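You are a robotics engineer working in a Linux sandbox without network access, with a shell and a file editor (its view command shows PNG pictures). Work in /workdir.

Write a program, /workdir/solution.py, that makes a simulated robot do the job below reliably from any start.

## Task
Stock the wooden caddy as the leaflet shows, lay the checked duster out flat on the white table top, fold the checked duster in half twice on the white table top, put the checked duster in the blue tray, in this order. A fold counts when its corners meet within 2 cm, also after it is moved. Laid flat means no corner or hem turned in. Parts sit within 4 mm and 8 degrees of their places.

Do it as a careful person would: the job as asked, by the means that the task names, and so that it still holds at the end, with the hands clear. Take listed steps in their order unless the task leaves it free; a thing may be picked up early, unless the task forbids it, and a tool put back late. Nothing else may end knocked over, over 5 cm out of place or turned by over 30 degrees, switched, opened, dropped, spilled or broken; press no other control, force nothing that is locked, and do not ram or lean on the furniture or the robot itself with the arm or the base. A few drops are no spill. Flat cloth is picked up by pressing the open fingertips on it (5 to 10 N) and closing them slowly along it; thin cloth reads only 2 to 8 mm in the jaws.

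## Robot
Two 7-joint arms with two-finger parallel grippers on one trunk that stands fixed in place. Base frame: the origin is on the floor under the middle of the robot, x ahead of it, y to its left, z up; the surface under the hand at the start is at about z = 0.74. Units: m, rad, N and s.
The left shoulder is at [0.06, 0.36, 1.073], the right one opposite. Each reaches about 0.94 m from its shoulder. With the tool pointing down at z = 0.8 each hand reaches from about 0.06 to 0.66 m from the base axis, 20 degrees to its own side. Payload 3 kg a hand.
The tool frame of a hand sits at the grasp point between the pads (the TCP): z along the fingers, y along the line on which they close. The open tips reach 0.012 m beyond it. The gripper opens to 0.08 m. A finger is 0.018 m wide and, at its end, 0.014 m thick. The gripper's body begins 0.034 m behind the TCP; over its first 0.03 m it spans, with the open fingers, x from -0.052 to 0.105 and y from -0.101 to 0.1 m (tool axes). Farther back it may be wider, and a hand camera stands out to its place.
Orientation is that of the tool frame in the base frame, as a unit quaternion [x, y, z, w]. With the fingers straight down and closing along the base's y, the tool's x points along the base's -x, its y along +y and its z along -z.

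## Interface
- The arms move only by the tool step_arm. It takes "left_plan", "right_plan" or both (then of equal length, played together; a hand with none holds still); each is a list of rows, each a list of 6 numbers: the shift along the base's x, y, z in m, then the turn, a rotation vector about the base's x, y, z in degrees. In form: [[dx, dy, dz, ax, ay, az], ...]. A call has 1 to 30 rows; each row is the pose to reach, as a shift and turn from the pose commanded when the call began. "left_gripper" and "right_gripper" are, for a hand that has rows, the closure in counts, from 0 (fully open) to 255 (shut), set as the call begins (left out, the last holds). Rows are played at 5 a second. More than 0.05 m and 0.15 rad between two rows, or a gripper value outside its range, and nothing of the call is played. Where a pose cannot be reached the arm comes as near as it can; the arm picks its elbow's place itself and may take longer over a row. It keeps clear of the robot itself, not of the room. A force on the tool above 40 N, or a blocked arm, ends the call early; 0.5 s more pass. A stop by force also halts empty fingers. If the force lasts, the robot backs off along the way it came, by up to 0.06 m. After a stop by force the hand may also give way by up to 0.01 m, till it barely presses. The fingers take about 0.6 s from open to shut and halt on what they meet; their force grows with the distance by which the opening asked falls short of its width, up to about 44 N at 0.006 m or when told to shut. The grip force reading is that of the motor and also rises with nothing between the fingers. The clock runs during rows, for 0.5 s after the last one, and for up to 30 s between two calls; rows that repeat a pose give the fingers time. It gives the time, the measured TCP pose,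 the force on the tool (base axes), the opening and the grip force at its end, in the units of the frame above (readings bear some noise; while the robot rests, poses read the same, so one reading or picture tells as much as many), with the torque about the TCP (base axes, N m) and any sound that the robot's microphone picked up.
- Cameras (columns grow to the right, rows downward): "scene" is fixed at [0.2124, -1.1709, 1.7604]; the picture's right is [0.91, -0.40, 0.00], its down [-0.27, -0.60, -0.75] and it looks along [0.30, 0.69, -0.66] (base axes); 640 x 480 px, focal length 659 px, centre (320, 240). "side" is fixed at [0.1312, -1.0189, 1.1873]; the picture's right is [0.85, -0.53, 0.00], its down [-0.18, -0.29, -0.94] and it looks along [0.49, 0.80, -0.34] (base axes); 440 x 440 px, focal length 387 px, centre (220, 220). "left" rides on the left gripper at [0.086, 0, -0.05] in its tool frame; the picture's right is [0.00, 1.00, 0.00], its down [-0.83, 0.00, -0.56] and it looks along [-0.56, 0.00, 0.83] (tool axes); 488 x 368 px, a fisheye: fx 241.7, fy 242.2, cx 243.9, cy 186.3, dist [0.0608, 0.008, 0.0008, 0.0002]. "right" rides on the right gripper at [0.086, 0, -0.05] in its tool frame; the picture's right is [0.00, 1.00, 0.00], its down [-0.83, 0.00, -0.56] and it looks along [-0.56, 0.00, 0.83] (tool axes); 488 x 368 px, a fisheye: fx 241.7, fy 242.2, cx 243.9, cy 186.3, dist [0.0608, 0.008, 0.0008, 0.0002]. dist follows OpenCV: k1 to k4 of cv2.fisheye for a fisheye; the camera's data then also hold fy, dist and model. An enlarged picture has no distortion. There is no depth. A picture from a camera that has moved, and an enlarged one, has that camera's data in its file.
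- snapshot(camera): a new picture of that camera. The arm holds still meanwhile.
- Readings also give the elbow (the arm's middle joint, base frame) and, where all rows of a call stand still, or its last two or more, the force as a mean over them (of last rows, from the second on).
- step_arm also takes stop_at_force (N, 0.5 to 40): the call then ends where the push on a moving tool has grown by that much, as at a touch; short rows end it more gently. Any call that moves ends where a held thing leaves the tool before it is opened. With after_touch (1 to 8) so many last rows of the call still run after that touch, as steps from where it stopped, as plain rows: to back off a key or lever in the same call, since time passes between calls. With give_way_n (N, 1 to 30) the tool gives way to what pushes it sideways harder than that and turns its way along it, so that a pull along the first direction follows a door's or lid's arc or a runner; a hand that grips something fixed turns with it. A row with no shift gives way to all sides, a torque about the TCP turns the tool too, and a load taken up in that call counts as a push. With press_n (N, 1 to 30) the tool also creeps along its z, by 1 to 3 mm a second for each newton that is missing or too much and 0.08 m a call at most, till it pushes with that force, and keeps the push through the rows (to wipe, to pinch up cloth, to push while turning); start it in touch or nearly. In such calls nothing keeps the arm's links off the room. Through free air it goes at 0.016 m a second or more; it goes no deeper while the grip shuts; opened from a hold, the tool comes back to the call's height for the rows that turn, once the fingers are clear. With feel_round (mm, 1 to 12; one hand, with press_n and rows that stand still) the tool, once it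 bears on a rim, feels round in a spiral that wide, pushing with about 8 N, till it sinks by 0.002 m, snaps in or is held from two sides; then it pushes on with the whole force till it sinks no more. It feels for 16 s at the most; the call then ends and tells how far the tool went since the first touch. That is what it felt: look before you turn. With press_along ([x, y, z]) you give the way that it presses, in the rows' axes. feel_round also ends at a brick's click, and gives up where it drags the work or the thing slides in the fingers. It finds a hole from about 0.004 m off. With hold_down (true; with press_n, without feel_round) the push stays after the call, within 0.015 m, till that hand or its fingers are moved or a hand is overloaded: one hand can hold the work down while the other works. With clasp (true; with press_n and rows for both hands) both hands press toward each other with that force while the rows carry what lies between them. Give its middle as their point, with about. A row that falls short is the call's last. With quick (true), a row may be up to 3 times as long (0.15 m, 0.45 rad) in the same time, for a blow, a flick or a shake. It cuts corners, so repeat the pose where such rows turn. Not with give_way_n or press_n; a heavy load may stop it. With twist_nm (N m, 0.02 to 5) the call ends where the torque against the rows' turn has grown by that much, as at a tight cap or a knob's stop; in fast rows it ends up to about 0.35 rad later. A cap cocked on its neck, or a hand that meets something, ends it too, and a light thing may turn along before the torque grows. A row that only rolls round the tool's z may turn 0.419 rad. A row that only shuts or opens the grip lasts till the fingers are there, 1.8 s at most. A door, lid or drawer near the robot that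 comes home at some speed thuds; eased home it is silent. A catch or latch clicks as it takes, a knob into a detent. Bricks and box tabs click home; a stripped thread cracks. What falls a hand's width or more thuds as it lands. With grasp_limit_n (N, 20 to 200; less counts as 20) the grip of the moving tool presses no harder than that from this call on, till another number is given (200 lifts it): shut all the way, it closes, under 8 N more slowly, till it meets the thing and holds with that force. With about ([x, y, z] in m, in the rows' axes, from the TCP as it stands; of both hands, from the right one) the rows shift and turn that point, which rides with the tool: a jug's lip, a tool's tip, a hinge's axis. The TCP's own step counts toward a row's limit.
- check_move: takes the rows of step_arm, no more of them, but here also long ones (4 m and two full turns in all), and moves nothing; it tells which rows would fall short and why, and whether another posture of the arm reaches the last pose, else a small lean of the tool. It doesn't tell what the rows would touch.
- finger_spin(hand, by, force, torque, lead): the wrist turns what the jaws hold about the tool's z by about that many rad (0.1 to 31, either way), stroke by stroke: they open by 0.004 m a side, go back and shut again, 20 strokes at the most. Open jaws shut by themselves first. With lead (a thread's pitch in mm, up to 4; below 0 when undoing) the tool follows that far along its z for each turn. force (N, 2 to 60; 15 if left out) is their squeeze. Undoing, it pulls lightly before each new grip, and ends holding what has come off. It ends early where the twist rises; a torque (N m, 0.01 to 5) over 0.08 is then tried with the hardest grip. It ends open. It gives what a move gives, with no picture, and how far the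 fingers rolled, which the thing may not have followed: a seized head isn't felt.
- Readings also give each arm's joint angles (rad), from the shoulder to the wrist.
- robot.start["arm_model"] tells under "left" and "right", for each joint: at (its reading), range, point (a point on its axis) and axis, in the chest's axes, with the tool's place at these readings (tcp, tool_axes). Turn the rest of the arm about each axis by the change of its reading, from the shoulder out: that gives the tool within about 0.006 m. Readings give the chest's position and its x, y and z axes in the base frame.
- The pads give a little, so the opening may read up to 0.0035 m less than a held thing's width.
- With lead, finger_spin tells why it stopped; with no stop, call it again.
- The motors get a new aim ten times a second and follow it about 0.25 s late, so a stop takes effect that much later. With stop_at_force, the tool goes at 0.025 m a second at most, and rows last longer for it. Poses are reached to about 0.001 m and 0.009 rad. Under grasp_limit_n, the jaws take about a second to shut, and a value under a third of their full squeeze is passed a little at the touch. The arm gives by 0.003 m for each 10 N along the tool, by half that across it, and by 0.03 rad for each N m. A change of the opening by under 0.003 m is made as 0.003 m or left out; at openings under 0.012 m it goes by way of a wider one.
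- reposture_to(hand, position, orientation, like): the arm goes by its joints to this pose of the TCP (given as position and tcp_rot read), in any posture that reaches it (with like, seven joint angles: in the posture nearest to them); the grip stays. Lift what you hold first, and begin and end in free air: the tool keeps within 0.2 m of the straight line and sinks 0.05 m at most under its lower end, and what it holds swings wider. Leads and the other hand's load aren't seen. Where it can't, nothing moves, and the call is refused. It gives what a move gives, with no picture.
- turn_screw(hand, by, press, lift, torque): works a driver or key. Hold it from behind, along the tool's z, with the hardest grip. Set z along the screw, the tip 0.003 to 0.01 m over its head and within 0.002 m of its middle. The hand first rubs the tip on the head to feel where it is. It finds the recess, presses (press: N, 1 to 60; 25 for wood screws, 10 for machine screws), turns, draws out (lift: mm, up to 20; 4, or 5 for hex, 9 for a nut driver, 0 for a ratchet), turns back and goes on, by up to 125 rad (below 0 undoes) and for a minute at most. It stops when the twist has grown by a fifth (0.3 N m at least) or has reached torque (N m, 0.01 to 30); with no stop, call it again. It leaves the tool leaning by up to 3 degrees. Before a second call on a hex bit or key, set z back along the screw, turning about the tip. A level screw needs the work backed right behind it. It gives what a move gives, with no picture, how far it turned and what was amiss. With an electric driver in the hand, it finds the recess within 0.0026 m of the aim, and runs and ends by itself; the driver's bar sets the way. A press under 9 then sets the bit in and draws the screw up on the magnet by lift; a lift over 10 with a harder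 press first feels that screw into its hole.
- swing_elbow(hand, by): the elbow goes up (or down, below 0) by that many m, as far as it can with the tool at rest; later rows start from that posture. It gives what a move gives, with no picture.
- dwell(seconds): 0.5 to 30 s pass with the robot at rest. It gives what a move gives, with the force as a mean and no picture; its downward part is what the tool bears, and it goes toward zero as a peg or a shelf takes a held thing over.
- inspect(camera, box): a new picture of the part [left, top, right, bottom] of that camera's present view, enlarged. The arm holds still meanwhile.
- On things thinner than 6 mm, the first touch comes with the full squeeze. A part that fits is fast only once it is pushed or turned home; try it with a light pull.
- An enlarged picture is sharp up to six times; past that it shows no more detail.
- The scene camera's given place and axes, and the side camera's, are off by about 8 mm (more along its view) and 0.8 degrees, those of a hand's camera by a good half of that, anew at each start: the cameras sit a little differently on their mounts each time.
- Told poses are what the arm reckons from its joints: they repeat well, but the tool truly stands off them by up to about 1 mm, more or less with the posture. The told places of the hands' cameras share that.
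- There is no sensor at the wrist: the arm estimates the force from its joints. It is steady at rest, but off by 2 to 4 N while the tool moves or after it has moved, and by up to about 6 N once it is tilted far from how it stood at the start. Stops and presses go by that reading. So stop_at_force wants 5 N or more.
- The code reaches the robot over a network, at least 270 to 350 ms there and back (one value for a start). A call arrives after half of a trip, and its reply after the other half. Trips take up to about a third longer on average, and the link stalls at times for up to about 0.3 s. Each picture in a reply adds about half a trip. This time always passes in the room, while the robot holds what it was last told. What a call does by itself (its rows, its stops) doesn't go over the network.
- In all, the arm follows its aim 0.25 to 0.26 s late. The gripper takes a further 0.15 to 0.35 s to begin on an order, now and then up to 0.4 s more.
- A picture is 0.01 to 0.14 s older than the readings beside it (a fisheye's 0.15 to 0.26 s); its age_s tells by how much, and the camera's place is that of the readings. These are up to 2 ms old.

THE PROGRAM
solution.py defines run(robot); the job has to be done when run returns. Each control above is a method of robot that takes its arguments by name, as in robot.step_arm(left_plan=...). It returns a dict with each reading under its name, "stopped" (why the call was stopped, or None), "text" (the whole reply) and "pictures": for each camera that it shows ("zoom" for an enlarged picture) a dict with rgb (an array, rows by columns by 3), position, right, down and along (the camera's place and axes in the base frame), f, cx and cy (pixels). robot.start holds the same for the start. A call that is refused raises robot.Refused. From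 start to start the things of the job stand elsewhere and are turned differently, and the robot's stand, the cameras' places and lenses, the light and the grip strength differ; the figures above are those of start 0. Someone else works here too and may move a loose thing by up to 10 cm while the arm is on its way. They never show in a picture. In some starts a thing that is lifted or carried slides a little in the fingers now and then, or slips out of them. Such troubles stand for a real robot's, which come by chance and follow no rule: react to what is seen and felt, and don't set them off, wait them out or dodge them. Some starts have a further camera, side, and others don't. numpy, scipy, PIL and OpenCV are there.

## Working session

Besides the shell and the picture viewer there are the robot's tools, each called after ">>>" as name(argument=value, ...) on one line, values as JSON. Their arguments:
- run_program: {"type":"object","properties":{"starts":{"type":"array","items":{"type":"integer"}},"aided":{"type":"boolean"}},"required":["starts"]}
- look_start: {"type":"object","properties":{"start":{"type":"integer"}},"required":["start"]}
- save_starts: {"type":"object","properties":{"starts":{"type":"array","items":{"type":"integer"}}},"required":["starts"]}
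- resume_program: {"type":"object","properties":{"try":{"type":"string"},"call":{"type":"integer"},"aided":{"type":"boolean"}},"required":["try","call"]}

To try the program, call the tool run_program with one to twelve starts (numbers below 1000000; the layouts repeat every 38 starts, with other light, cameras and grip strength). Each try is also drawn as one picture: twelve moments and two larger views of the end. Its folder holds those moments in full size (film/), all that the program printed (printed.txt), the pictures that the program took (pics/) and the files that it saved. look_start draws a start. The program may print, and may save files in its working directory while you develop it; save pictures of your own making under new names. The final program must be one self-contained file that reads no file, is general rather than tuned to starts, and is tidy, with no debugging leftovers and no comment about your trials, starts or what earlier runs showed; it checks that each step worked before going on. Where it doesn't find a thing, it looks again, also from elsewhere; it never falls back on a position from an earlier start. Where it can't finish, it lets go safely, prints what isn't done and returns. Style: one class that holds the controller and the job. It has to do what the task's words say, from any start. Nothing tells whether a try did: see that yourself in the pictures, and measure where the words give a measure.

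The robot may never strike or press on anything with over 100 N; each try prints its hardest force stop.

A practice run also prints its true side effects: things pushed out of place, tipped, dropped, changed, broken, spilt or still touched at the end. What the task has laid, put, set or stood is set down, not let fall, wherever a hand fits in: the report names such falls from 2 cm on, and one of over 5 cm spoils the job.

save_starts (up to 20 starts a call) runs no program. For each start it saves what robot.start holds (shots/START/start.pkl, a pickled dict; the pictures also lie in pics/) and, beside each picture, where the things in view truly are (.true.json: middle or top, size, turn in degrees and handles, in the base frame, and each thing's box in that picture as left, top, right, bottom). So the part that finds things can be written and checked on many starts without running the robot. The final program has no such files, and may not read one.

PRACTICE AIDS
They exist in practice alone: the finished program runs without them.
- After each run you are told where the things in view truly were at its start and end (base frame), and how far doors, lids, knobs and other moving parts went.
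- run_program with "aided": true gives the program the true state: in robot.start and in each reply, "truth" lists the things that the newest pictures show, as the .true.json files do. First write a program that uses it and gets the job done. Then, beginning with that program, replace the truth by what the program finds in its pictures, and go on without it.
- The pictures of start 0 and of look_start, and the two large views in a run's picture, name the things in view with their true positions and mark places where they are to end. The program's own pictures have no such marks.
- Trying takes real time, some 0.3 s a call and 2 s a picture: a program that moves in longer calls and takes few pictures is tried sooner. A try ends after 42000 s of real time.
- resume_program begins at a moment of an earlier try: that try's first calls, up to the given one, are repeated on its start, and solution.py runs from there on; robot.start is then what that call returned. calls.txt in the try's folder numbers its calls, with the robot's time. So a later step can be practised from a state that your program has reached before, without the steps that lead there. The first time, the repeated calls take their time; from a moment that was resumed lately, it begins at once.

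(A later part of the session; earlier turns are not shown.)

>>> run_program(starts=[306,307,308,309,310,311,312,313,314,315,316,317], aided=false)

```text
start 306: the program ran to its end; ended at 1574 s after 664 calls; force stops 0; side effects: none; picture: runs/122_start306/film.png
truly, at the start (base frame, m): wooden caddy middle [0.654, 0.505, 0.78], turned -78.0 degrees; white sleeving spool middle [0.438, 0.516, 0.762], turned -82.0 degrees; red sleeving spool middle [0.506, 0.689, 0.762], turned -5.0 degrees; yellow sleeving spool middle [0.484, 0.337, 0.762], turned 147.0 degrees; green sleeving spool middle [0.64, 0.674, 0.762], turned -92.0 degrees; blue terminal pot middle [0.64, 0.25, 0.764], turned -131.0 degrees; red terminal pot middle [0.447, 0.443, 0.764], turned -82.0 degrees; yellow terminal pot middle [0.745, 0.616, 0.764], turned -55.0 degrees; amber tape roll middle [0.373, 0.582, 0.749], turned -9.0 degrees; amber tape roll middle [0.5, 0.611, 0.749], turned 97.0 degrees; amber tape roll middle [0.526, 0.471, 0.749], turned 26.0 degrees; checked duster middle [0.682, 0.139, 0.765], its own corners [[0.567, 0.217, 0.741], [0.648, 0.151, 0.741], [0.817, 0.047, 0.743], [0.631, 0.052, 0.741]], 21% lying open; white table top top [0.785, 0.116, 0.74], turned -78.0 degrees; tray top [0.754, -0.284, 0.744], turned -69.0 degrees; blue tray middle [0.754, -0.284, 0.757], turned -69.0 degrees
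truly, at the end (base frame, m): wooden caddy middle [0.655, 0.506, 0.78], turned -79.0 degrees; white sleeving spool middle [0.672, 0.604, 0.78], turned -82.0 degrees; red sleeving spool middle [0.684, 0.543, 0.78], turned -135.0 degrees; yellow sleeving spool middle [0.697, 0.482, 0.78], turned 177.0 degrees; green sleeving spool middle [0.709, 0.422, 0.78], turned -112.0 degrees; blue terminal pot middle [0.61, 0.592, 0.77], turned -151.0 degrees; red terminal pot middle [0.621, 0.536, 0.77], turned -163.0 degrees; yellow terminal pot middle [0.631, 0.482, 0.77], turned 5.0 degrees; amber tape roll middle [0.642, 0.413, 0.805], turned -38.0 degrees; amber tape roll middle [0.642, 0.412, 0.786], turned 77.0 degrees; amber tape roll middle [0.642, 0.413, 0.767], turned 16.0 degrees; checked duster middle [0.759, -0.281, 0.748], its own corners [[0.713, -0.4, 0.753], [0.718, -0.392, 0.747], [0.719, -0.397, 0.745], [0.715, -0.396, 0.754]], 26% lying open; white table top top [0.785, 0.116, 0.74], turned -78.0 degrees; tray top [0.751, -0.279, 0.744], turned -70.0 degrees

start 307: the program ran to its end; ended at 1464 s after 622 calls; force stops 0; side effects: none; picture: runs/122_start307/film.png
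truly, at the start (base frame, m): wooden caddy middle [0.77, 0.295, 0.78], turned -77.0 degrees; white sleeving spool middle [0.597, 0.315, 0.762], turned 39.0 degrees; red sleeving spool middle [0.595, 0.246, 0.762], turned -169.0 degrees; yellow sleeving spool middle [0.52, 0.25, 0.762], turned -145.0 degrees; green sleeving spool middle [0.514, 0.089, 0.762], turned 141.0 degrees; blue terminal pot middle [0.474, 0.459, 0.764], turned -149.0 degrees; red terminal pot middle [0.566, 0.535, 0.764], turned -137.0 degrees; yellow terminal pot middle [0.777, 0.52, 0.764], turned -85.0 degrees; amber tape roll middle [0.511, 0.367, 0.749], turned 25.0 degrees; amber tape roll middle [0.706, 0.097, 0.749], turned -170.0 degrees; amber tape roll middle [0.599, 0.428, 0.749], turned -87.0 degrees; checked duster middle [0.78, -0.117, 0.768], its own corners [[0.665, -0.076, 0.752], [0.767, -0.114, 0.741], [0.893, -0.146, 0.741], [0.738, -0.144, 0.782]], 15% lying open; white table top top [0.8, -0.071, 0.74], turned -86.0 degrees; tray top [0.686, -0.467, 0.744], turned -56.0 degrees
truly, at the end (base frame, m): wooden caddy middle [0.771, 0.294, 0.78], turned -77.0 degrees; white sleeving spool middle [0.785, 0.393, 0.78], turned 48.0 degrees; red sleeving spool middle [0.8, 0.333, 0.78], turned -158.0 degrees; yellow sleeving spool middle [0.814, 0.272, 0.78], turned -75.0 degrees; green sleeving spool middle [0.827, 0.212, 0.78], turned 161.0 degrees; blue terminal pot middle [0.724, 0.379, 0.77], turned -159.0 degrees; red terminal pot middle [0.736, 0.324, 0.77], turned 112.0 degrees; yellow terminal pot middle [0.748, 0.27, 0.77], turned -125.0 degrees; amber tape roll middle [0.76, 0.201, 0.786], turned 15.0 degrees; amber tape roll middle [0.76, 0.201, 0.767],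 turned -160.0 degrees; amber tape roll middle [0.761, 0.201, 0.805], turned -107.0 degrees; checked duster middle [0.693, -0.474, 0.748], its own corners [[0.683, -0.592, 0.752], [0.686, -0.599, 0.745], [0.684, -0.599, 0.746], [0.677, -0.595, 0.747]], 27% lying open; white table top top [0.8, -0.071, 0.74], turned -86.0 degrees; tray top [0.692, -0.47, 0.744], turned -56.0 degrees
Trouble in laying the duster out: it is not in the fingers

start 308: the program ran to its end; ended at 1289 s after 560 calls; force stops 0; side effects: none; picture: runs/122_start308/film.png
truly, at the start (base frame, m): wooden caddy middle [0.71, 0.28, 0.78], turned -77.0 degrees; white sleeving spool middle [0.645, 0.461, 0.762], turned -78.0 degrees; red sleeving spool middle [0.581, 0.239, 0.762], turned 105.0 degrees; yellow sleeving spool middle [0.466, 0.168, 0.762], turned -119.0 degrees; green sleeving spool middle [0.636, 0.05, 0.762], turned 36.0 degrees; blue terminal pot middle [0.454, 0.331, 0.764], turned -94.0 degrees; red terminal pot middle [0.431, 0.261, 0.764], turned -104.0 degrees; yellow terminal pot middle [0.671, 0.54, 0.764], turned 45.0 degrees; amber tape roll middle [0.461, 0.46, 0.749], turned 32.0 degrees; amber tape roll middle [0.54, 0.341, 0.749], turned -106.0 degrees; amber tape roll middle [0.499, 0.553, 0.749], turned 45.0 degrees; checked duster middle [0.678, -0.124, 0.765], its own corners [[0.548, -0.073, 0.741], [0.634, -0.125, 0.741], [0.799, -0.21, 0.741], [0.631, -0.151, 0.779]], 19% lying open; white table top top [0.77, -0.078, 0.74], turned -88.0 degrees; tray top [0.744, -0.513, 0.744], turned -90.0 degrees
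truly, at the end (base frame, m): wooden caddy middle [0.71, 0.28, 0.78], turned -77.0 degrees; white sleeving spool middle [0.725, 0.378, 0.78], turned -88.0 degrees; red sleeving spool middle [0.738, 0.318, 0.78], turned 115.0 degrees; yellow sleeving spool middle [0.752, 0.258, 0.78], turned -159.0 degrees; green sleeving spool middle [0.765, 0.197, 0.78], turned 56.0 degrees; blue terminal pot middle [0.662, 0.364, 0.77], turned -94.0 degrees; red terminal pot middle [0.675, 0.309, 0.77], turned -125.0 degrees; yellow terminal pot middle [0.688, 0.255, 0.77], turned -55.0 degrees; amber tape roll middle [0.7, 0.186, 0.786], turned 2.0 degrees; amber tape roll middle [0.699, 0.187, 0.767], turned -115.0 degrees; amber tape roll middle [0.697, 0.186, 0.805], turned 1.0 degrees; checked duster middle [0.749, -0.513, 0.748], its own corners [[0.678, -0.613, 0.745], [0.679, -0.61, 0.75], [0.673, -0.612, 0.748], [0.675, -0.613, 0.747]], 26% lying open; white table top top [0.77, -0.078, 0.74], turned -88.0 degrees; tray top [0.745, -0.51, 0.744], turned -91.0 degrees

start 309: the program ran to its end; ended at 1361 s after 593 calls; force stops 0; side effects: none; picture: runs/122_start309/film.png
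truly, at the start (base frame, m): wooden caddy middle [0.595, 0.379, 0.78], turned -82.0 degrees; white sleeving spool middle [0.334, 0.579, 0.762], turned -145.0 degrees; red sleeving spool middle [0.449, 0.473, 0.762], turned 17.0 degrees; yellow sleeving spool middle [0.45, 0.156, 0.762], turned 157.0 degrees; green sleeving spool middle [0.614, 0.159, 0.762], turned -115.0 degrees; blue terminal pot middle [0.708, 0.396, 0.764], turned 133.0 degrees; red terminal pot middle [0.387, 0.356, 0.764], turned -95.0 degrees; yellow terminal pot middle [0.577, 0.635, 0.764], turned -25.0 degrees; amber tape roll middle [0.343, 0.493, 0.749], turned 33.0 degrees; amber tape roll middle [0.439, 0.281, 0.749], turned -18.0 degrees; amber tape roll middle [0.466, 0.561, 0.749], turned -126.0 degrees; checked duster middle [0.554, -0.072, 0.763], its own corners [[0.478, 0.021, 0.748], [0.55, -0.041, 0.741], [0.649, -0.096, 0.741], [0.51, -0.114, 0.748]], 18% lying open; white table top top [0.704, -0.002, 0.74], turned -83.0 degrees; tray top [0.678, -0.404, 0.744], turned -59.0 degrees
truly, at the end (base frame, m): wooden caddy middle [0.596, 0.378, 0.78], turned -82.0 degrees; white sleeving spool middle [0.618, 0.475, 0.78], turned -165.0 degrees; red sleeving spool middle [0.626, 0.414, 0.78], turned 8.0 degrees; yellow sleeving spool middle [0.636, 0.353, 0.78], turned 128.0 degrees; green sleeving spool middle [0.644, 0.29, 0.78], turned -114.0 degrees; blue terminal pot middle [0.555, 0.466, 0.77], turned 124.0 degrees; red terminal pot middle [0.562, 0.41, 0.77], turned -166.0 degrees; yellow terminal pot middle [0.571, 0.355, 0.77], turned -135.0 degrees; amber tape roll middle [0.577, 0.286, 0.805], turned -37.0 degrees; amber tape roll middle [0.577, 0.287, 0.767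], turned -8.0 degrees; amber tape roll middle [0.576, 0.286, 0.786], turned -136.0 degrees; checked duster middle [0.685, -0.402, 0.748], its own corners [[0.655, -0.52, 0.747], [0.657, -0.52, 0.748], [0.661, -0.523, 0.751], [0.667, -0.524, 0.745]], 26% lying open; white table top top [0.704, -0.002, 0.74], turned -83.0 degrees; tray top [0.677, -0.406, 0.744], turned -60.0 degrees

start 310: the program ran to its end; ended at 1825 s after 754 calls; force stops 0; side effects: none; picture: runs/122_start310/film.png
truly, at the start (base frame, m): wooden caddy middle [0.797, 0.242, 0.78], turned -114.0 degrees; white sleeving spool middle [0.643, 0.431, 0.762], turned 37.0 degrees; red sleeving spool middle [0.745, 0.462, 0.762], turned 94.0 degrees; yellow sleeving spool middle [0.65, 0.327, 0.762], turned 153.0 degrees; green sleeving spool middle [0.518, 0.115, 0.762], turned -50.0 degrees; blue terminal pot middle [0.597, 0.028, 0.764], turned -111.0 degrees; red terminal pot middle [0.58, 0.345, 0.764], turned 80.0 degrees; yellow terminal pot middle [0.594, 0.519, 0.764], turned 92.0 degrees; amber tape roll middle [0.663, 0.513, 0.749], turned -104.0 degrees; amber tape roll middle [0.524, 0.45, 0.749], turned 89.0 degrees; amber tape roll middle [0.869, 0.447, 0.749], turned -120.0 degrees; checked duster middle [0.609, -0.221, 0.764], its own corners [[0.525, -0.134, 0.748], [0.611, -0.207, 0.741], [0.711, -0.264, 0.741], [0.538, -0.256, 0.741]], 19% lying open; white table top top [0.724, -0.159, 0.74], turned -101.0 degrees; tray top [0.526, -0.473, 0.744], turned -91.0 degrees; blue tray middle [0.526, -0.473, 0.757], turned -91.0 degrees
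truly, at the end (base frame, m): wooden caddy middle [0.797, 0.24, 0.78], turned -117.0 degrees; white sleeving spool middle [0.871, 0.306, 0.78], turned -16.0 degrees; red sleeving spool middle [0.843, 0.252, 0.78], turned 114.0 degrees; yellow sleeving spool middle [0.815, 0.197, 0.78], turned 90.0 degrees; green sleeving spool middle [0.787, 0.142, 0.78], turned -61.0 degrees; blue terminal pot middle [0.815, 0.336, 0.77], turned 9.0 degrees; red terminal pot middle [0.789, 0.285, 0.77], turned 158.0 degrees; yellow terminal pot middle [0.765, 0.236, 0.77], turned -31.0 degrees; amber tape roll middle [0.729, 0.175, 0.786], turned 166.0 degrees; amber tape roll middle [0.728, 0.176, 0.767], turned 59.0 degrees; amber tape roll middle [0.73, 0.176, 0.805], turned 180.0 degrees; checked duster middle [0.527, -0.479, 0.748], its own corners [[0.448, -0.568, 0.757], [0.444, -0.57, 0.745], [0.443, -0.568, 0.746], [0.443, -0.573, 0.748]], 26% lying open; white table top top [0.724, -0.159, 0.74], turned -101.0 degrees; tray top [0.525, -0.471, 0.744], turned -92.0 degrees; blue tray middle [0.525, -0.471, 0.757], turned -92.0 degrees

start 311: the program ran to its end; ended at 1269 s after 537 calls; force stops 0; side effects: none; picture: runs/122_start311/film.png
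truly, at the start (base frame, m): wooden caddy middle [0.658, 0.233, 0.78], turned -88.0 degrees; white sleeving spool middle [0.446, 0.36, 0.762], turned -26.0 degrees; red sleeving spool middle [0.519, 0.507, 0.762], turned -55.0 degrees; yellow sleeving spool middle [0.618, 0.416, 0.762], turned -67.0 degrees; green sleeving spool middle [0.533, 0.19, 0.762], turned -51.0 degrees; blue terminal pot middle [0.461, -0.034, 0.764], turned -15.0 degrees; red terminal pot middle [0.422, 0.135, 0.764], turned 44.0 degrees; yellow terminal pot middle [0.766, 0.27, 0.764], turned 89.0 degrees; amber tape roll middle [0.43, 0.451, 0.749], turned -128.0 degrees; amber tape roll middle [0.43, 0.243, 0.749], turned -121.0 degrees; amber tape roll middle [0.622, 0.499, 0.749], turned 105.0 degrees; checked duster middle [0.657, -0.17, 0.767], its own corners [[0.571, -0.063, 0.747], [0.622, -0.144, 0.741], [0.764, -0.259, 0.741], [0.597, -0.243, 0.741]], 19% lying open; white table top top [0.709, -0.137, 0.74], turned -92.0 degrees; tray top [0.552, -0.502, 0.744], turned -106.0 degrees; caddy leaflet middle [0.936, 0.277, 0.873], turned -93.0 degrees
truly, at the end (base frame, m): wooden caddy middle [0.659, 0.234, 0.78], turned -89.0 degrees; white sleeving spool middle [0.693, 0.328, 0.78], turned -26.0 degrees; red sleeving spool middle [0.695, 0.266, 0.78], turned 165.0 degrees; yellow sleeving spool middle [0.696, 0.204, 0.78], turned -147.0 degrees; green sleeving spool middle [0.697, 0.143, 0.78], turned -62.0 degrees; blue terminal pot middle [0.63, 0.326, 0.77], turned 15.0 degrees; red terminal pot middle [0.631, 0.27, 0.77], turned -17.0 degrees; yellow terminal pot middle [0.632, 0.215, 0.77], turned 149.0 degrees; amber tape roll middle [0.629, 0.147, 0.786],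 turned -148.0 degrees; amber tape roll middle [0.63, 0.146, 0.767], turned -121.0 degrees; amber tape roll middle [0.63, 0.146, 0.805], turned 65.0 degrees; checked duster middle [0.551, -0.501, 0.748], its own corners [[0.449, -0.573, 0.747], [0.452, -0.576, 0.748], [0.453, -0.576, 0.75], [0.458, -0.58, 0.746]], 26% lying open; white table top top [0.709, -0.137, 0.74], turned -92.0 degrees; tray top [0.553, -0.498, 0.744], turned -105.0 degrees; blue tray middle [0.553, -0.498, 0.757], turned -105.0 degrees

start 312: the program ran to its end; ended at 1268 s after 532 calls; force stops 0; side effects: none; picture: runs/122_start312/film.png
truly, at the start (base frame, m): wooden caddy middle [0.833, 0.377, 0.78], turned -88.0 degrees; white sleeving spool middle [0.665, 0.324, 0.762], turned 6.0 degrees; red sleeving spool middle [0.596, 0.502, 0.762], turned 113.0 degrees; yellow sleeving spool middle [0.744, 0.133, 0.762], turned -32.0 degrees; green sleeving spool middle [0.582, 0.264, 0.762], turned -50.0 degrees; blue terminal pot middle [0.689, 0.522, 0.764], turned 171.0 degrees; red terminal pot middle [0.553, 0.357, 0.764], turned -72.0 degrees; yellow terminal pot middle [0.795, 0.557, 0.764], turned -36.0 degrees; amber tape roll middle [0.605, 0.587, 0.749], turned -20.0 degrees; amber tape roll middle [0.71, 0.441, 0.749], turned -99.0 degrees; amber tape roll middle [0.703, 0.595, 0.749], turned 70.0 degrees; checked duster middle [0.68, -0.085, 0.766], its own corners [[0.563, -0.041, 0.744], [0.648, -0.094, 0.741], [0.797, -0.149, 0.741], [0.618, -0.128, 0.755]], 18% lying open; white table top top [0.829, -0.048, 0.74], turned -93.0 degrees; tray top [0.767, -0.503, 0.744], turned -75.0 degrees
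truly, at the end (base frame, m): wooden caddy middle [0.834, 0.377, 0.78], turned -88.0 degrees; white sleeving spool middle [0.866, 0.47, 0.78], turned -4.0 degrees; red sleeving spool middle [0.869, 0.409, 0.78], turned 83.0 degrees; yellow sleeving spool middle [0.871, 0.347, 0.78], turned -172.0 degrees; green sleeving spool middle [0.874, 0.286, 0.78], turned -11.0 degrees; blue terminal pot middle [0.802, 0.468, 0.77], turned 161.0 degrees; red terminal pot middle [0.805, 0.412, 0.77], turned -152.0 degrees; yellow terminal pot middle [0.807, 0.357, 0.77], turned -86.0 degrees; amber tape roll middle [0.807, 0.287, 0.786], turned -60.0 degrees; amber tape roll middle [0.807, 0.287, 0.767], turned -109.0 degrees; amber tape roll middle [0.806, 0.286, 0.805], turned 31.0 degrees; checked duster middle [0.779, -0.497, 0.748], its own corners [[0.721, -0.608, 0.747], [0.722, -0.603, 0.751], [0.718, -0.608, 0.75], [0.717, -0.606, 0.748]], 26% lying open; white table top top [0.829, -0.048, 0.74], turned -93.0 degrees; tray top [0.773, -0.495, 0.744], turned -78.0 degrees

start 313: the program ran to its end; ended at 1405 s after 616 calls; force stops 0; side effects: none; picture: runs/122_start313/film.png
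truly, at the start (base frame, m): wooden caddy middle [0.754, 0.421, 0.78], turned -100.0 degrees; white sleeving spool middle [0.493, 0.24, 0.762], turned 59.0 degrees; red sleeving spool middle [0.796, 0.601, 0.762], turned -95.0 degrees; yellow sleeving spool middle [0.563, 0.366, 0.762], turned -11.0 degrees; green sleeving spool middle [0.821, 0.662, 0.762], turned 83.0 degrees; blue terminal pot middle [0.582, 0.149, 0.764], turned -54.0 degrees; red terminal pot middle [0.607, 0.231, 0.764], turned -29.0 degrees; yellow terminal pot middle [0.646, 0.518, 0.764], turned -71.0 degrees; amber tape roll middle [0.547, 0.494, 0.749], turned 128.0 degrees; amber tape roll middle [0.699, 0.629, 0.749], turned 83.0 degrees; amber tape roll middle [0.559, 0.646, 0.749], turned 144.0 degrees; checked duster middle [0.671, -0.024, 0.767], its own corners [[0.57, 0.008, 0.741], [0.669, -0.025, 0.741], [0.791, -0.048, 0.741], [0.625, -0.053, 0.761]], 16% lying open; white table top top [0.734, 0.011, 0.74], turned -100.0 degrees; tray top [0.637, -0.398, 0.744], turned -128.0 degrees
truly, at the end (base frame, m): wooden caddy middle [0.755, 0.42, 0.78], turned -100.0 degrees; white sleeving spool middle [0.805, 0.506, 0.78], turned 89.0 degrees; red sleeving spool middle [0.795, 0.444, 0.78], turned -105.0 degrees; yellow sleeving spool middle [0.785, 0.384, 0.78], turned -12.0 degrees; green sleeving spool middle [0.775, 0.323, 0.78], turned -127.0 degrees; blue terminal pot middle [0.742, 0.516, 0.77], turned -23.0 degrees; red terminal pot middle [0.734, 0.461, 0.77], turned -18.0 degrees; yellow terminal pot middle [0.724, 0.406, 0.77], turned 159.0 degrees; amber tape roll middle [0.709, 0.339, 0.767], turned 119.0 degrees; amber tape roll middle [0.708, 0.339, 0.805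], turned -17.0 degrees; amber tape roll middle [0.708, 0.337, 0.786], turned 57.0 degrees; checked duster middle [0.639, -0.4, 0.748], its own corners [[0.514, -0.429, 0.746], [0.521, -0.421, 0.746], [0.524, -0.435, 0.745], [0.517, -0.431, 0.75]], 27% lying open; white table top top [0.734, 0.011, 0.74], turned -100.0 degrees; tray top [0.64, -0.397, 0.744], turned -128.0 degrees
Trouble with the amber tape roll: the fingers did not close on it

start 314: the program ran to its end; ended at 520 s after 265 calls; force stops 0; side effects: none; picture: runs/122_start314/film.png
truly, at the start (base frame, m): wooden caddy middle [0.83, -0.1, 0.78], turned -134.0 degrees; white sleeving spool middle [0.765, 0.083, 0.762], turned 51.0 degrees; red sleeving spool middle [0.724, 0.218, 0.762], turned 40.0 degrees; yellow sleeving spool middle [0.597, -0.059, 0.762], turned -56.0 degrees; green sleeving spool middle [0.474, -0.097, 0.762], turned 92.0 degrees; blue terminal pot middle [0.529, -0.273, 0.764], turned -146.0 degrees; red terminal pot middle [0.691, 0.046, 0.764], turned 38.0 degrees; yellow terminal pot middle [0.707, -0.045, 0.764], turned 95.0 degrees; amber tape roll middle [0.793, 0.157, 0.749], turned -72.0 degrees; amber tape roll middle [0.664, -0.238, 0.749], turned -149.0 degrees; amber tape roll middle [0.886, 0.109, 0.749], turned 126.0 degrees; checked duster middle [0.615, -0.437, 0.766], its own corners [[0.547, -0.33, 0.741], [0.611, -0.415, 0.741], [0.693, -0.525, 0.741], [0.583, -0.409, 0.799]], 15% lying open; white table top top [0.64, -0.465, 0.74], turned -123.0 degrees; tray top [0.376, -0.81, 0.744], turned -110.0 degrees
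truly, at the end (base frame, m): wooden caddy middle [0.831, -0.1, 0.78], turned -134.0 degrees; white sleeving spool middle [0.54, -0.237, 0.762], turned -89.0 degrees; red sleeving spool middle [0.879, -0.102, 0.78], turned 30.0 degrees; yellow sleeving spool middle [0.836, -0.147, 0.78], turned -46.0 degrees; green sleeving spool middle [0.793, -0.193, 0.78], turned 62.0 degrees; blue terminal pot middle [0.525, -0.277, 0.764], turned -144.0 degrees; red terminal pot middle [0.691, 0.046, 0.764], turned 38.0 degrees; yellow terminal pot middle [0.707, -0.045, 0.764], turned 95.0 degrees; amber tape roll middle [0.793, 0.157, 0.749], turned -72.0 degrees; amber tape roll middle [0.664, -0.238, 0.749], turned -149.0 degrees; amber tape roll middle [0.886, 0.109, 0.749], turned 126.0 degrees; checked duster middle [0.615, -0.437, 0.766], its own corners [[0.547, -0.33, 0.741], [0.611, -0.415, 0.741], [0.693, -0.525, 0.741], [0.583, -0.409, 0.799]], 15% lying open; white table top top [0.64, -0.465, 0.74], turned -123.0 degrees; tray top [0.376, -0.81, 0.744], turned -110.0 degrees; blue tray middle [0.376, -0.81, 0.757], turned -110.0 degrees
Trouble with the white spool: stopped in row 5 (right hand): the held thing left the tool; the commanded pose is now the measured one
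Trouble with the white spool: stopped in row 4 (right hand): the held thing left the tool; the commanded pose is now the measured one
Not done: stocking the caddy, laying the duster flat, folding it twice, putting it in the tray, drawing the tray back (the white spool: it kept going astray)

start 315: the program ran to its end; ended at 1532 s after 654 calls; force stops 0; side effects: none; picture: runs/122_start315/film.png
truly, at the start (base frame, m): wooden caddy middle [0.779, 0.224, 0.78], turned -102.0 degrees; white sleeving spool middle [0.577, 0.057, 0.762], turned -6.0 degrees; red sleeving spool middle [0.61, 0.481, 0.762], turned -44.0 degrees; yellow sleeving spool middle [0.674, 0.006, 0.762], turned -72.0 degrees; green sleeving spool middle [0.654, 0.227, 0.762], turned 42.0 degrees; blue terminal pot middle [0.67, 0.367, 0.764], turned -173.0 degrees; red terminal pot middle [0.55, -0.035, 0.764], turned -30.0 degrees; yellow terminal pot middle [0.952, 0.383, 0.764], turned -26.0 degrees; amber tape roll middle [0.566, 0.387, 0.749], turned -111.0 degrees; amber tape roll middle [0.719, 0.479, 0.749], turned 133.0 degrees; amber tape roll middle [0.838, 0.441, 0.749], turned -42.0 degrees; checked duster middle [0.679, -0.175, 0.759], its own corners [[0.597, -0.076, 0.741], [0.677, -0.158, 0.741], [0.773, -0.209, 0.741], [0.633, -0.199, 0.756]], 21% lying open; white table top top [0.756, -0.18, 0.74], turned -101.0 degrees; tray top [0.546, -0.57, 0.744], turned -112.0 degrees
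truly, at the end (base frame, m): wooden caddy middle [0.778, 0.224, 0.78], turned -104.0 degrees; white sleeving spool middle [0.835, 0.304, 0.78], turned 12.0 degrees; red sleeving spool middle [0.82, 0.246, 0.78], turned -14.0 degrees; yellow sleeving spool middle [0.806, 0.186, 0.78], turned -84.0 degrees; green sleeving spool middle [0.79, 0.126, 0.78], turned 71.0 degrees; blue terminal pot middle [0.774, 0.321, 0.77], turned 177.0 degrees; red terminal pot middle [0.761, 0.267, 0.77], turned 17.0 degrees; yellow terminal pot middle [0.747, 0.212, 0.77], turned -97.0 degrees; amber tape roll middle [0.726, 0.147, 0.767], turned -129.0 degrees; amber tape roll middle [0.727, 0.148, 0.786], turned 104.0 degrees; amber tape roll middle [0.725, 0.147, 0.805], turned -52.0 degrees; checked duster middle [0.546, -0.578, 0.748], its own corners [[0.437, -0.635, 0.756], [0.437, -0.629, 0.754], [0.437, -0.632, 0.752], [0.441, -0.64, 0.757]], 26% lying open; white table top top [0.756, -0.18, 0.74], turned -101.0 degrees; tray top [0.548, -0.568, 0.744], turned -111.0 degrees; blue tray middle [0.548, -0.568, 0.757], turned -111.0 degrees

start 316: the program ran to its end; ended at 1984 s after 807 calls; force stops 1, the hardest at 59 N; side effects: none; picture: runs/122_start316/film.png
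truly, at the start (base frame, m): wooden caddy middle [0.767, 0.23, 0.78], turned -104.0 degrees; white sleeving spool middle [0.499, 0.384, 0.762], turned -33.0 degrees; red sleeving spool middle [0.717, 0.442, 0.762], turned 6.0 degrees; yellow sleeving spool middle [0.477, 0.208, 0.762], turned 16.0 degrees; green sleeving spool middle [0.616, 0.497, 0.762], turned -114.0 degrees; blue terminal pot middle [0.562, 0.027, 0.764], turned -33.0 degrees; red terminal pot middle [0.526, 0.455, 0.764], turned 131.0 degrees; yellow terminal pot middle [0.619, 0.402, 0.764], turned 2.0 degrees; amber tape roll middle [0.746, 0.535, 0.749], turned 144.0 degrees; amber tape roll middle [0.574, 0.16, 0.749], turned -85.0 degrees; amber tape roll middle [0.842, 0.466, 0.749], turned -166.0 degrees; checked duster middle [0.664, -0.113, 0.77], its own corners [[0.561, -0.05, 0.755], [0.65, -0.121, 0.741], [0.772, -0.17, 0.741], [0.61, -0.109, 0.789]], 18% lying open; white table top top [0.724, -0.112, 0.74], turned -98.0 degrees; tray top [0.536, -0.368, 0.744], turned -91.0 degrees; blue tray middle [0.536, -0.368, 0.757], turned -91.0 degrees
truly, at the end (base frame, m): wooden caddy middle [0.767, 0.229, 0.78], turned -105.0 degrees; white sleeving spool middle [0.825, 0.31, 0.78], turned -42.0 degrees; red sleeving spool middle [0.809, 0.251, 0.78], turned -14.0 degrees; yellow sleeving spool middle [0.794, 0.19, 0.78], turned 27.0 degrees; green sleeving spool middle [0.779, 0.13, 0.78], turned -176.0 degrees; blue terminal pot middle [0.763, 0.326, 0.77], turned -63.0 degrees; red terminal pot middle [0.749, 0.272, 0.77], turned 121.0 degrees; yellow terminal pot middle [0.735, 0.219, 0.77], turned -27.0 degrees; amber tape roll middle [0.713, 0.151, 0.805], turned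 98.0 degrees; amber tape roll middle [0.714, 0.152, 0.767], turned -85.0 degrees; amber tape roll middle [0.713, 0.153, 0.786], turned 175.0 degrees; checked duster middle [0.544, -0.367, 0.748], its own corners [[0.471, -0.468, 0.754], [0.469, -0.466, 0.745], [0.465, -0.462, 0.746], [0.466, -0.466, 0.75]], 26% lying open; white table top top [0.724, -0.112, 0.74], turned -98.0 degrees; tray top [0.537, -0.368, 0.744], turned -91.0 degrees; blue tray middle [0.537, -0.368, 0.757], turned -91.0 degrees
Trouble with the green spool: stopped in row 4 (left hand): the held thing left the tool; the commanded pose is now the measured one
Trouble with the duster: its corners do not meet

start 317: the program ran to its end; ended at 1335 s after 592 calls; force stops 0; side effects: none; picture: runs/122_start317/film.png
truly, at the start (base frame, m): wooden caddy middle [0.644, 0.473, 0.78], turned -74.0 degrees; white sleeving spool middle [0.292, 0.634, 0.762], turned -161.0 degrees; red sleeving spool middle [0.39, 0.636, 0.762], turned 111.0 degrees; yellow sleeving spool middle [0.422, 0.396, 0.762], turned 154.0 degrees; green sleeving spool middle [0.52, 0.305, 0.762], turned 84.0 degrees; blue terminal pot middle [0.595, 0.221, 0.764], turned 136.0 degrees; red terminal pot middle [0.451, 0.275, 0.764], turned -29.0 degrees; yellow terminal pot middle [0.608, 0.688, 0.764], turned -33.0 degrees; amber tape roll middle [0.329, 0.561, 0.749], turned -108.0 degrees; amber tape roll middle [0.473, 0.497, 0.749], turned -100.0 degrees; amber tape roll middle [0.484, 0.652, 0.749], turned -109.0 degrees; checked duster middle [0.613, 0.029, 0.768], its own corners [[0.49, 0.073, 0.747], [0.59, 0.033, 0.741], [0.707, 0.033, 0.741], [0.603, 0.005, 0.802]], 15% lying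 open; white table top top [0.726, 0.092, 0.74], turned -77.0 degrees; tray top [0.788, -0.288, 0.744], turned -76.0 degrees; caddy leaflet middle [0.822, 0.569, 0.873], turned -76.0 degrees
truly, at the end (base frame, m): wooden caddy middle [0.645, 0.472, 0.78], turned -73.0 degrees; white sleeving spool middle [0.654, 0.572, 0.78], turned 180.0 degrees; red sleeving spool middle [0.67, 0.513, 0.78], turned -18.0 degrees; yellow sleeving spool middle [0.689, 0.453, 0.78], turned -136.0 degrees; green sleeving spool middle [0.706, 0.393, 0.78], turned 84.0 degrees; blue terminal pot middle [0.592, 0.552, 0.77], turned 75.0 degrees; red terminal pot middle [0.608, 0.5, 0.77], turned 82.0 degrees; yellow terminal pot middle [0.625, 0.445, 0.77], turned -132.0 degrees; amber tape roll middle [0.64, 0.38, 0.786], turned -138.0 degrees; amber tape roll middle [0.64, 0.38, 0.767], turned -121.0 degrees; amber tape roll middle [0.64, 0.379, 0.805], turned 129.0 degrees; checked duster middle [0.798, -0.291, 0.748], its own corners [[0.742, -0.402, 0.748], [0.74, -0.397, 0.746], [0.745, -0.401, 0.745], [0.745, -0.401, 0.751]], 26% lying open; white table top top [0.726, 0.092, 0.74], turned -77.0 degrees; tray top [0.791, -0.291, 0.744], turned -77.0 degrees
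Trouble with the amber tape roll: stopped in row 5 (left hand): the held thing left the tool; the commanded pose is now the measured one
```

```bash
cd /workdir && cat > tools/spread.py <<'EOF'
import sys,re,itertools,numpy as np
for l in sys.stdin:
    l=l.strip()
    if not l: continue
    n,c=l.split(' ',1); c=np.array(eval(c))
    print(n, round(1000*max(np.linalg.norm(a-b) for a,b in itertools.combinations(c,2)),1))
EOF
python3 tools/spread.py <<'EOF'
306 [[0.713, -0.4, 0.753], [0.718, -0.392, 0.747], [0.719, -0.397, 0.745], [0.715, -0.396, 0.754]]
307 [[0.683, -0.592, 0.752], [0.686, -0.599, 0.745], [0.684, -0.599, 0.746], [0.677, -0.595, 0.747]]
308 [[0.678, -0.613, 0.745], [0.679, -0.61, 0.75], [0.673, -0.612, 0.748], [0.675, -0.613, 0.747]]
309 [[0.655, -0.52, 0.747], [0.657, -0.52, 0.748], [0.661, -0.523, 0.751], [0.667, -0.524, 0.745]]
310 [[0.448, -0.568, 0.757], [0.444, -0.57, 0.745], [0.443, -0.568, 0.746], [0.443, -0.573, 0.748]]
311 [[0.449, -0.573, 0.747], [0.452, -0.576, 0.748], [0.453, -0.576, 0.75], [0.458, -0.58, 0.746]]
312 [[0.721, -0.608, 0.747], [0.722, -0.603, 0.751], [0.718, -0.608, 0.75], [0.717, -0.606, 0.748]]
313 [[0.514, -0.429, 0.746], [0.521, -0.421, 0.746], [0.524, -0.435, 0.745], [0.517, -0.431, 0.75]]
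315 [[0.437, -0.635, 0.756], [0.437, -0.629, 0.754], [0.437, -0.632, 0.752], [0.441, -0.64, 0.757]]
316 [[0.471, -0.468, 0.754], [0.469, -0.466, 0.745], [0.465, -0.462, 0.746], [0.466, -0.466, 0.75]]
317 [[0.742, -0.402, 0.748], [0.74, -0.397, 0.746], [0.745, -0.401, 0.745], [0.745, -0.401, 0.751]]
EOF
ls runs/122_start314; wc -l runs/122_start314/calls.txt; wc -l src/*.py
```

```text
306 11.2
307 10.3
308 6.6
309 12.8
310 12.8
311 11.4
312 6.6
313 14.4
315 12.1
316 11.7
317 8.1
calls.txt
film
film.png
pics
printed.txt
solution.py
265 runs/122_start314/calls.txt
   104 src/a_head.py
   612 src/b_geometry.py
   378 src/c_control.py
   254 src/d_see.py
   261 src/e_parts.py
   331 src/f_stock.py
    64 src/g_look.py
   227 src/h_cloth.py
   138 src/i_flat.py
   335 src/j_fold.py
    68 src/k_run.py
     5 src/z_main.py
  2777 total
```

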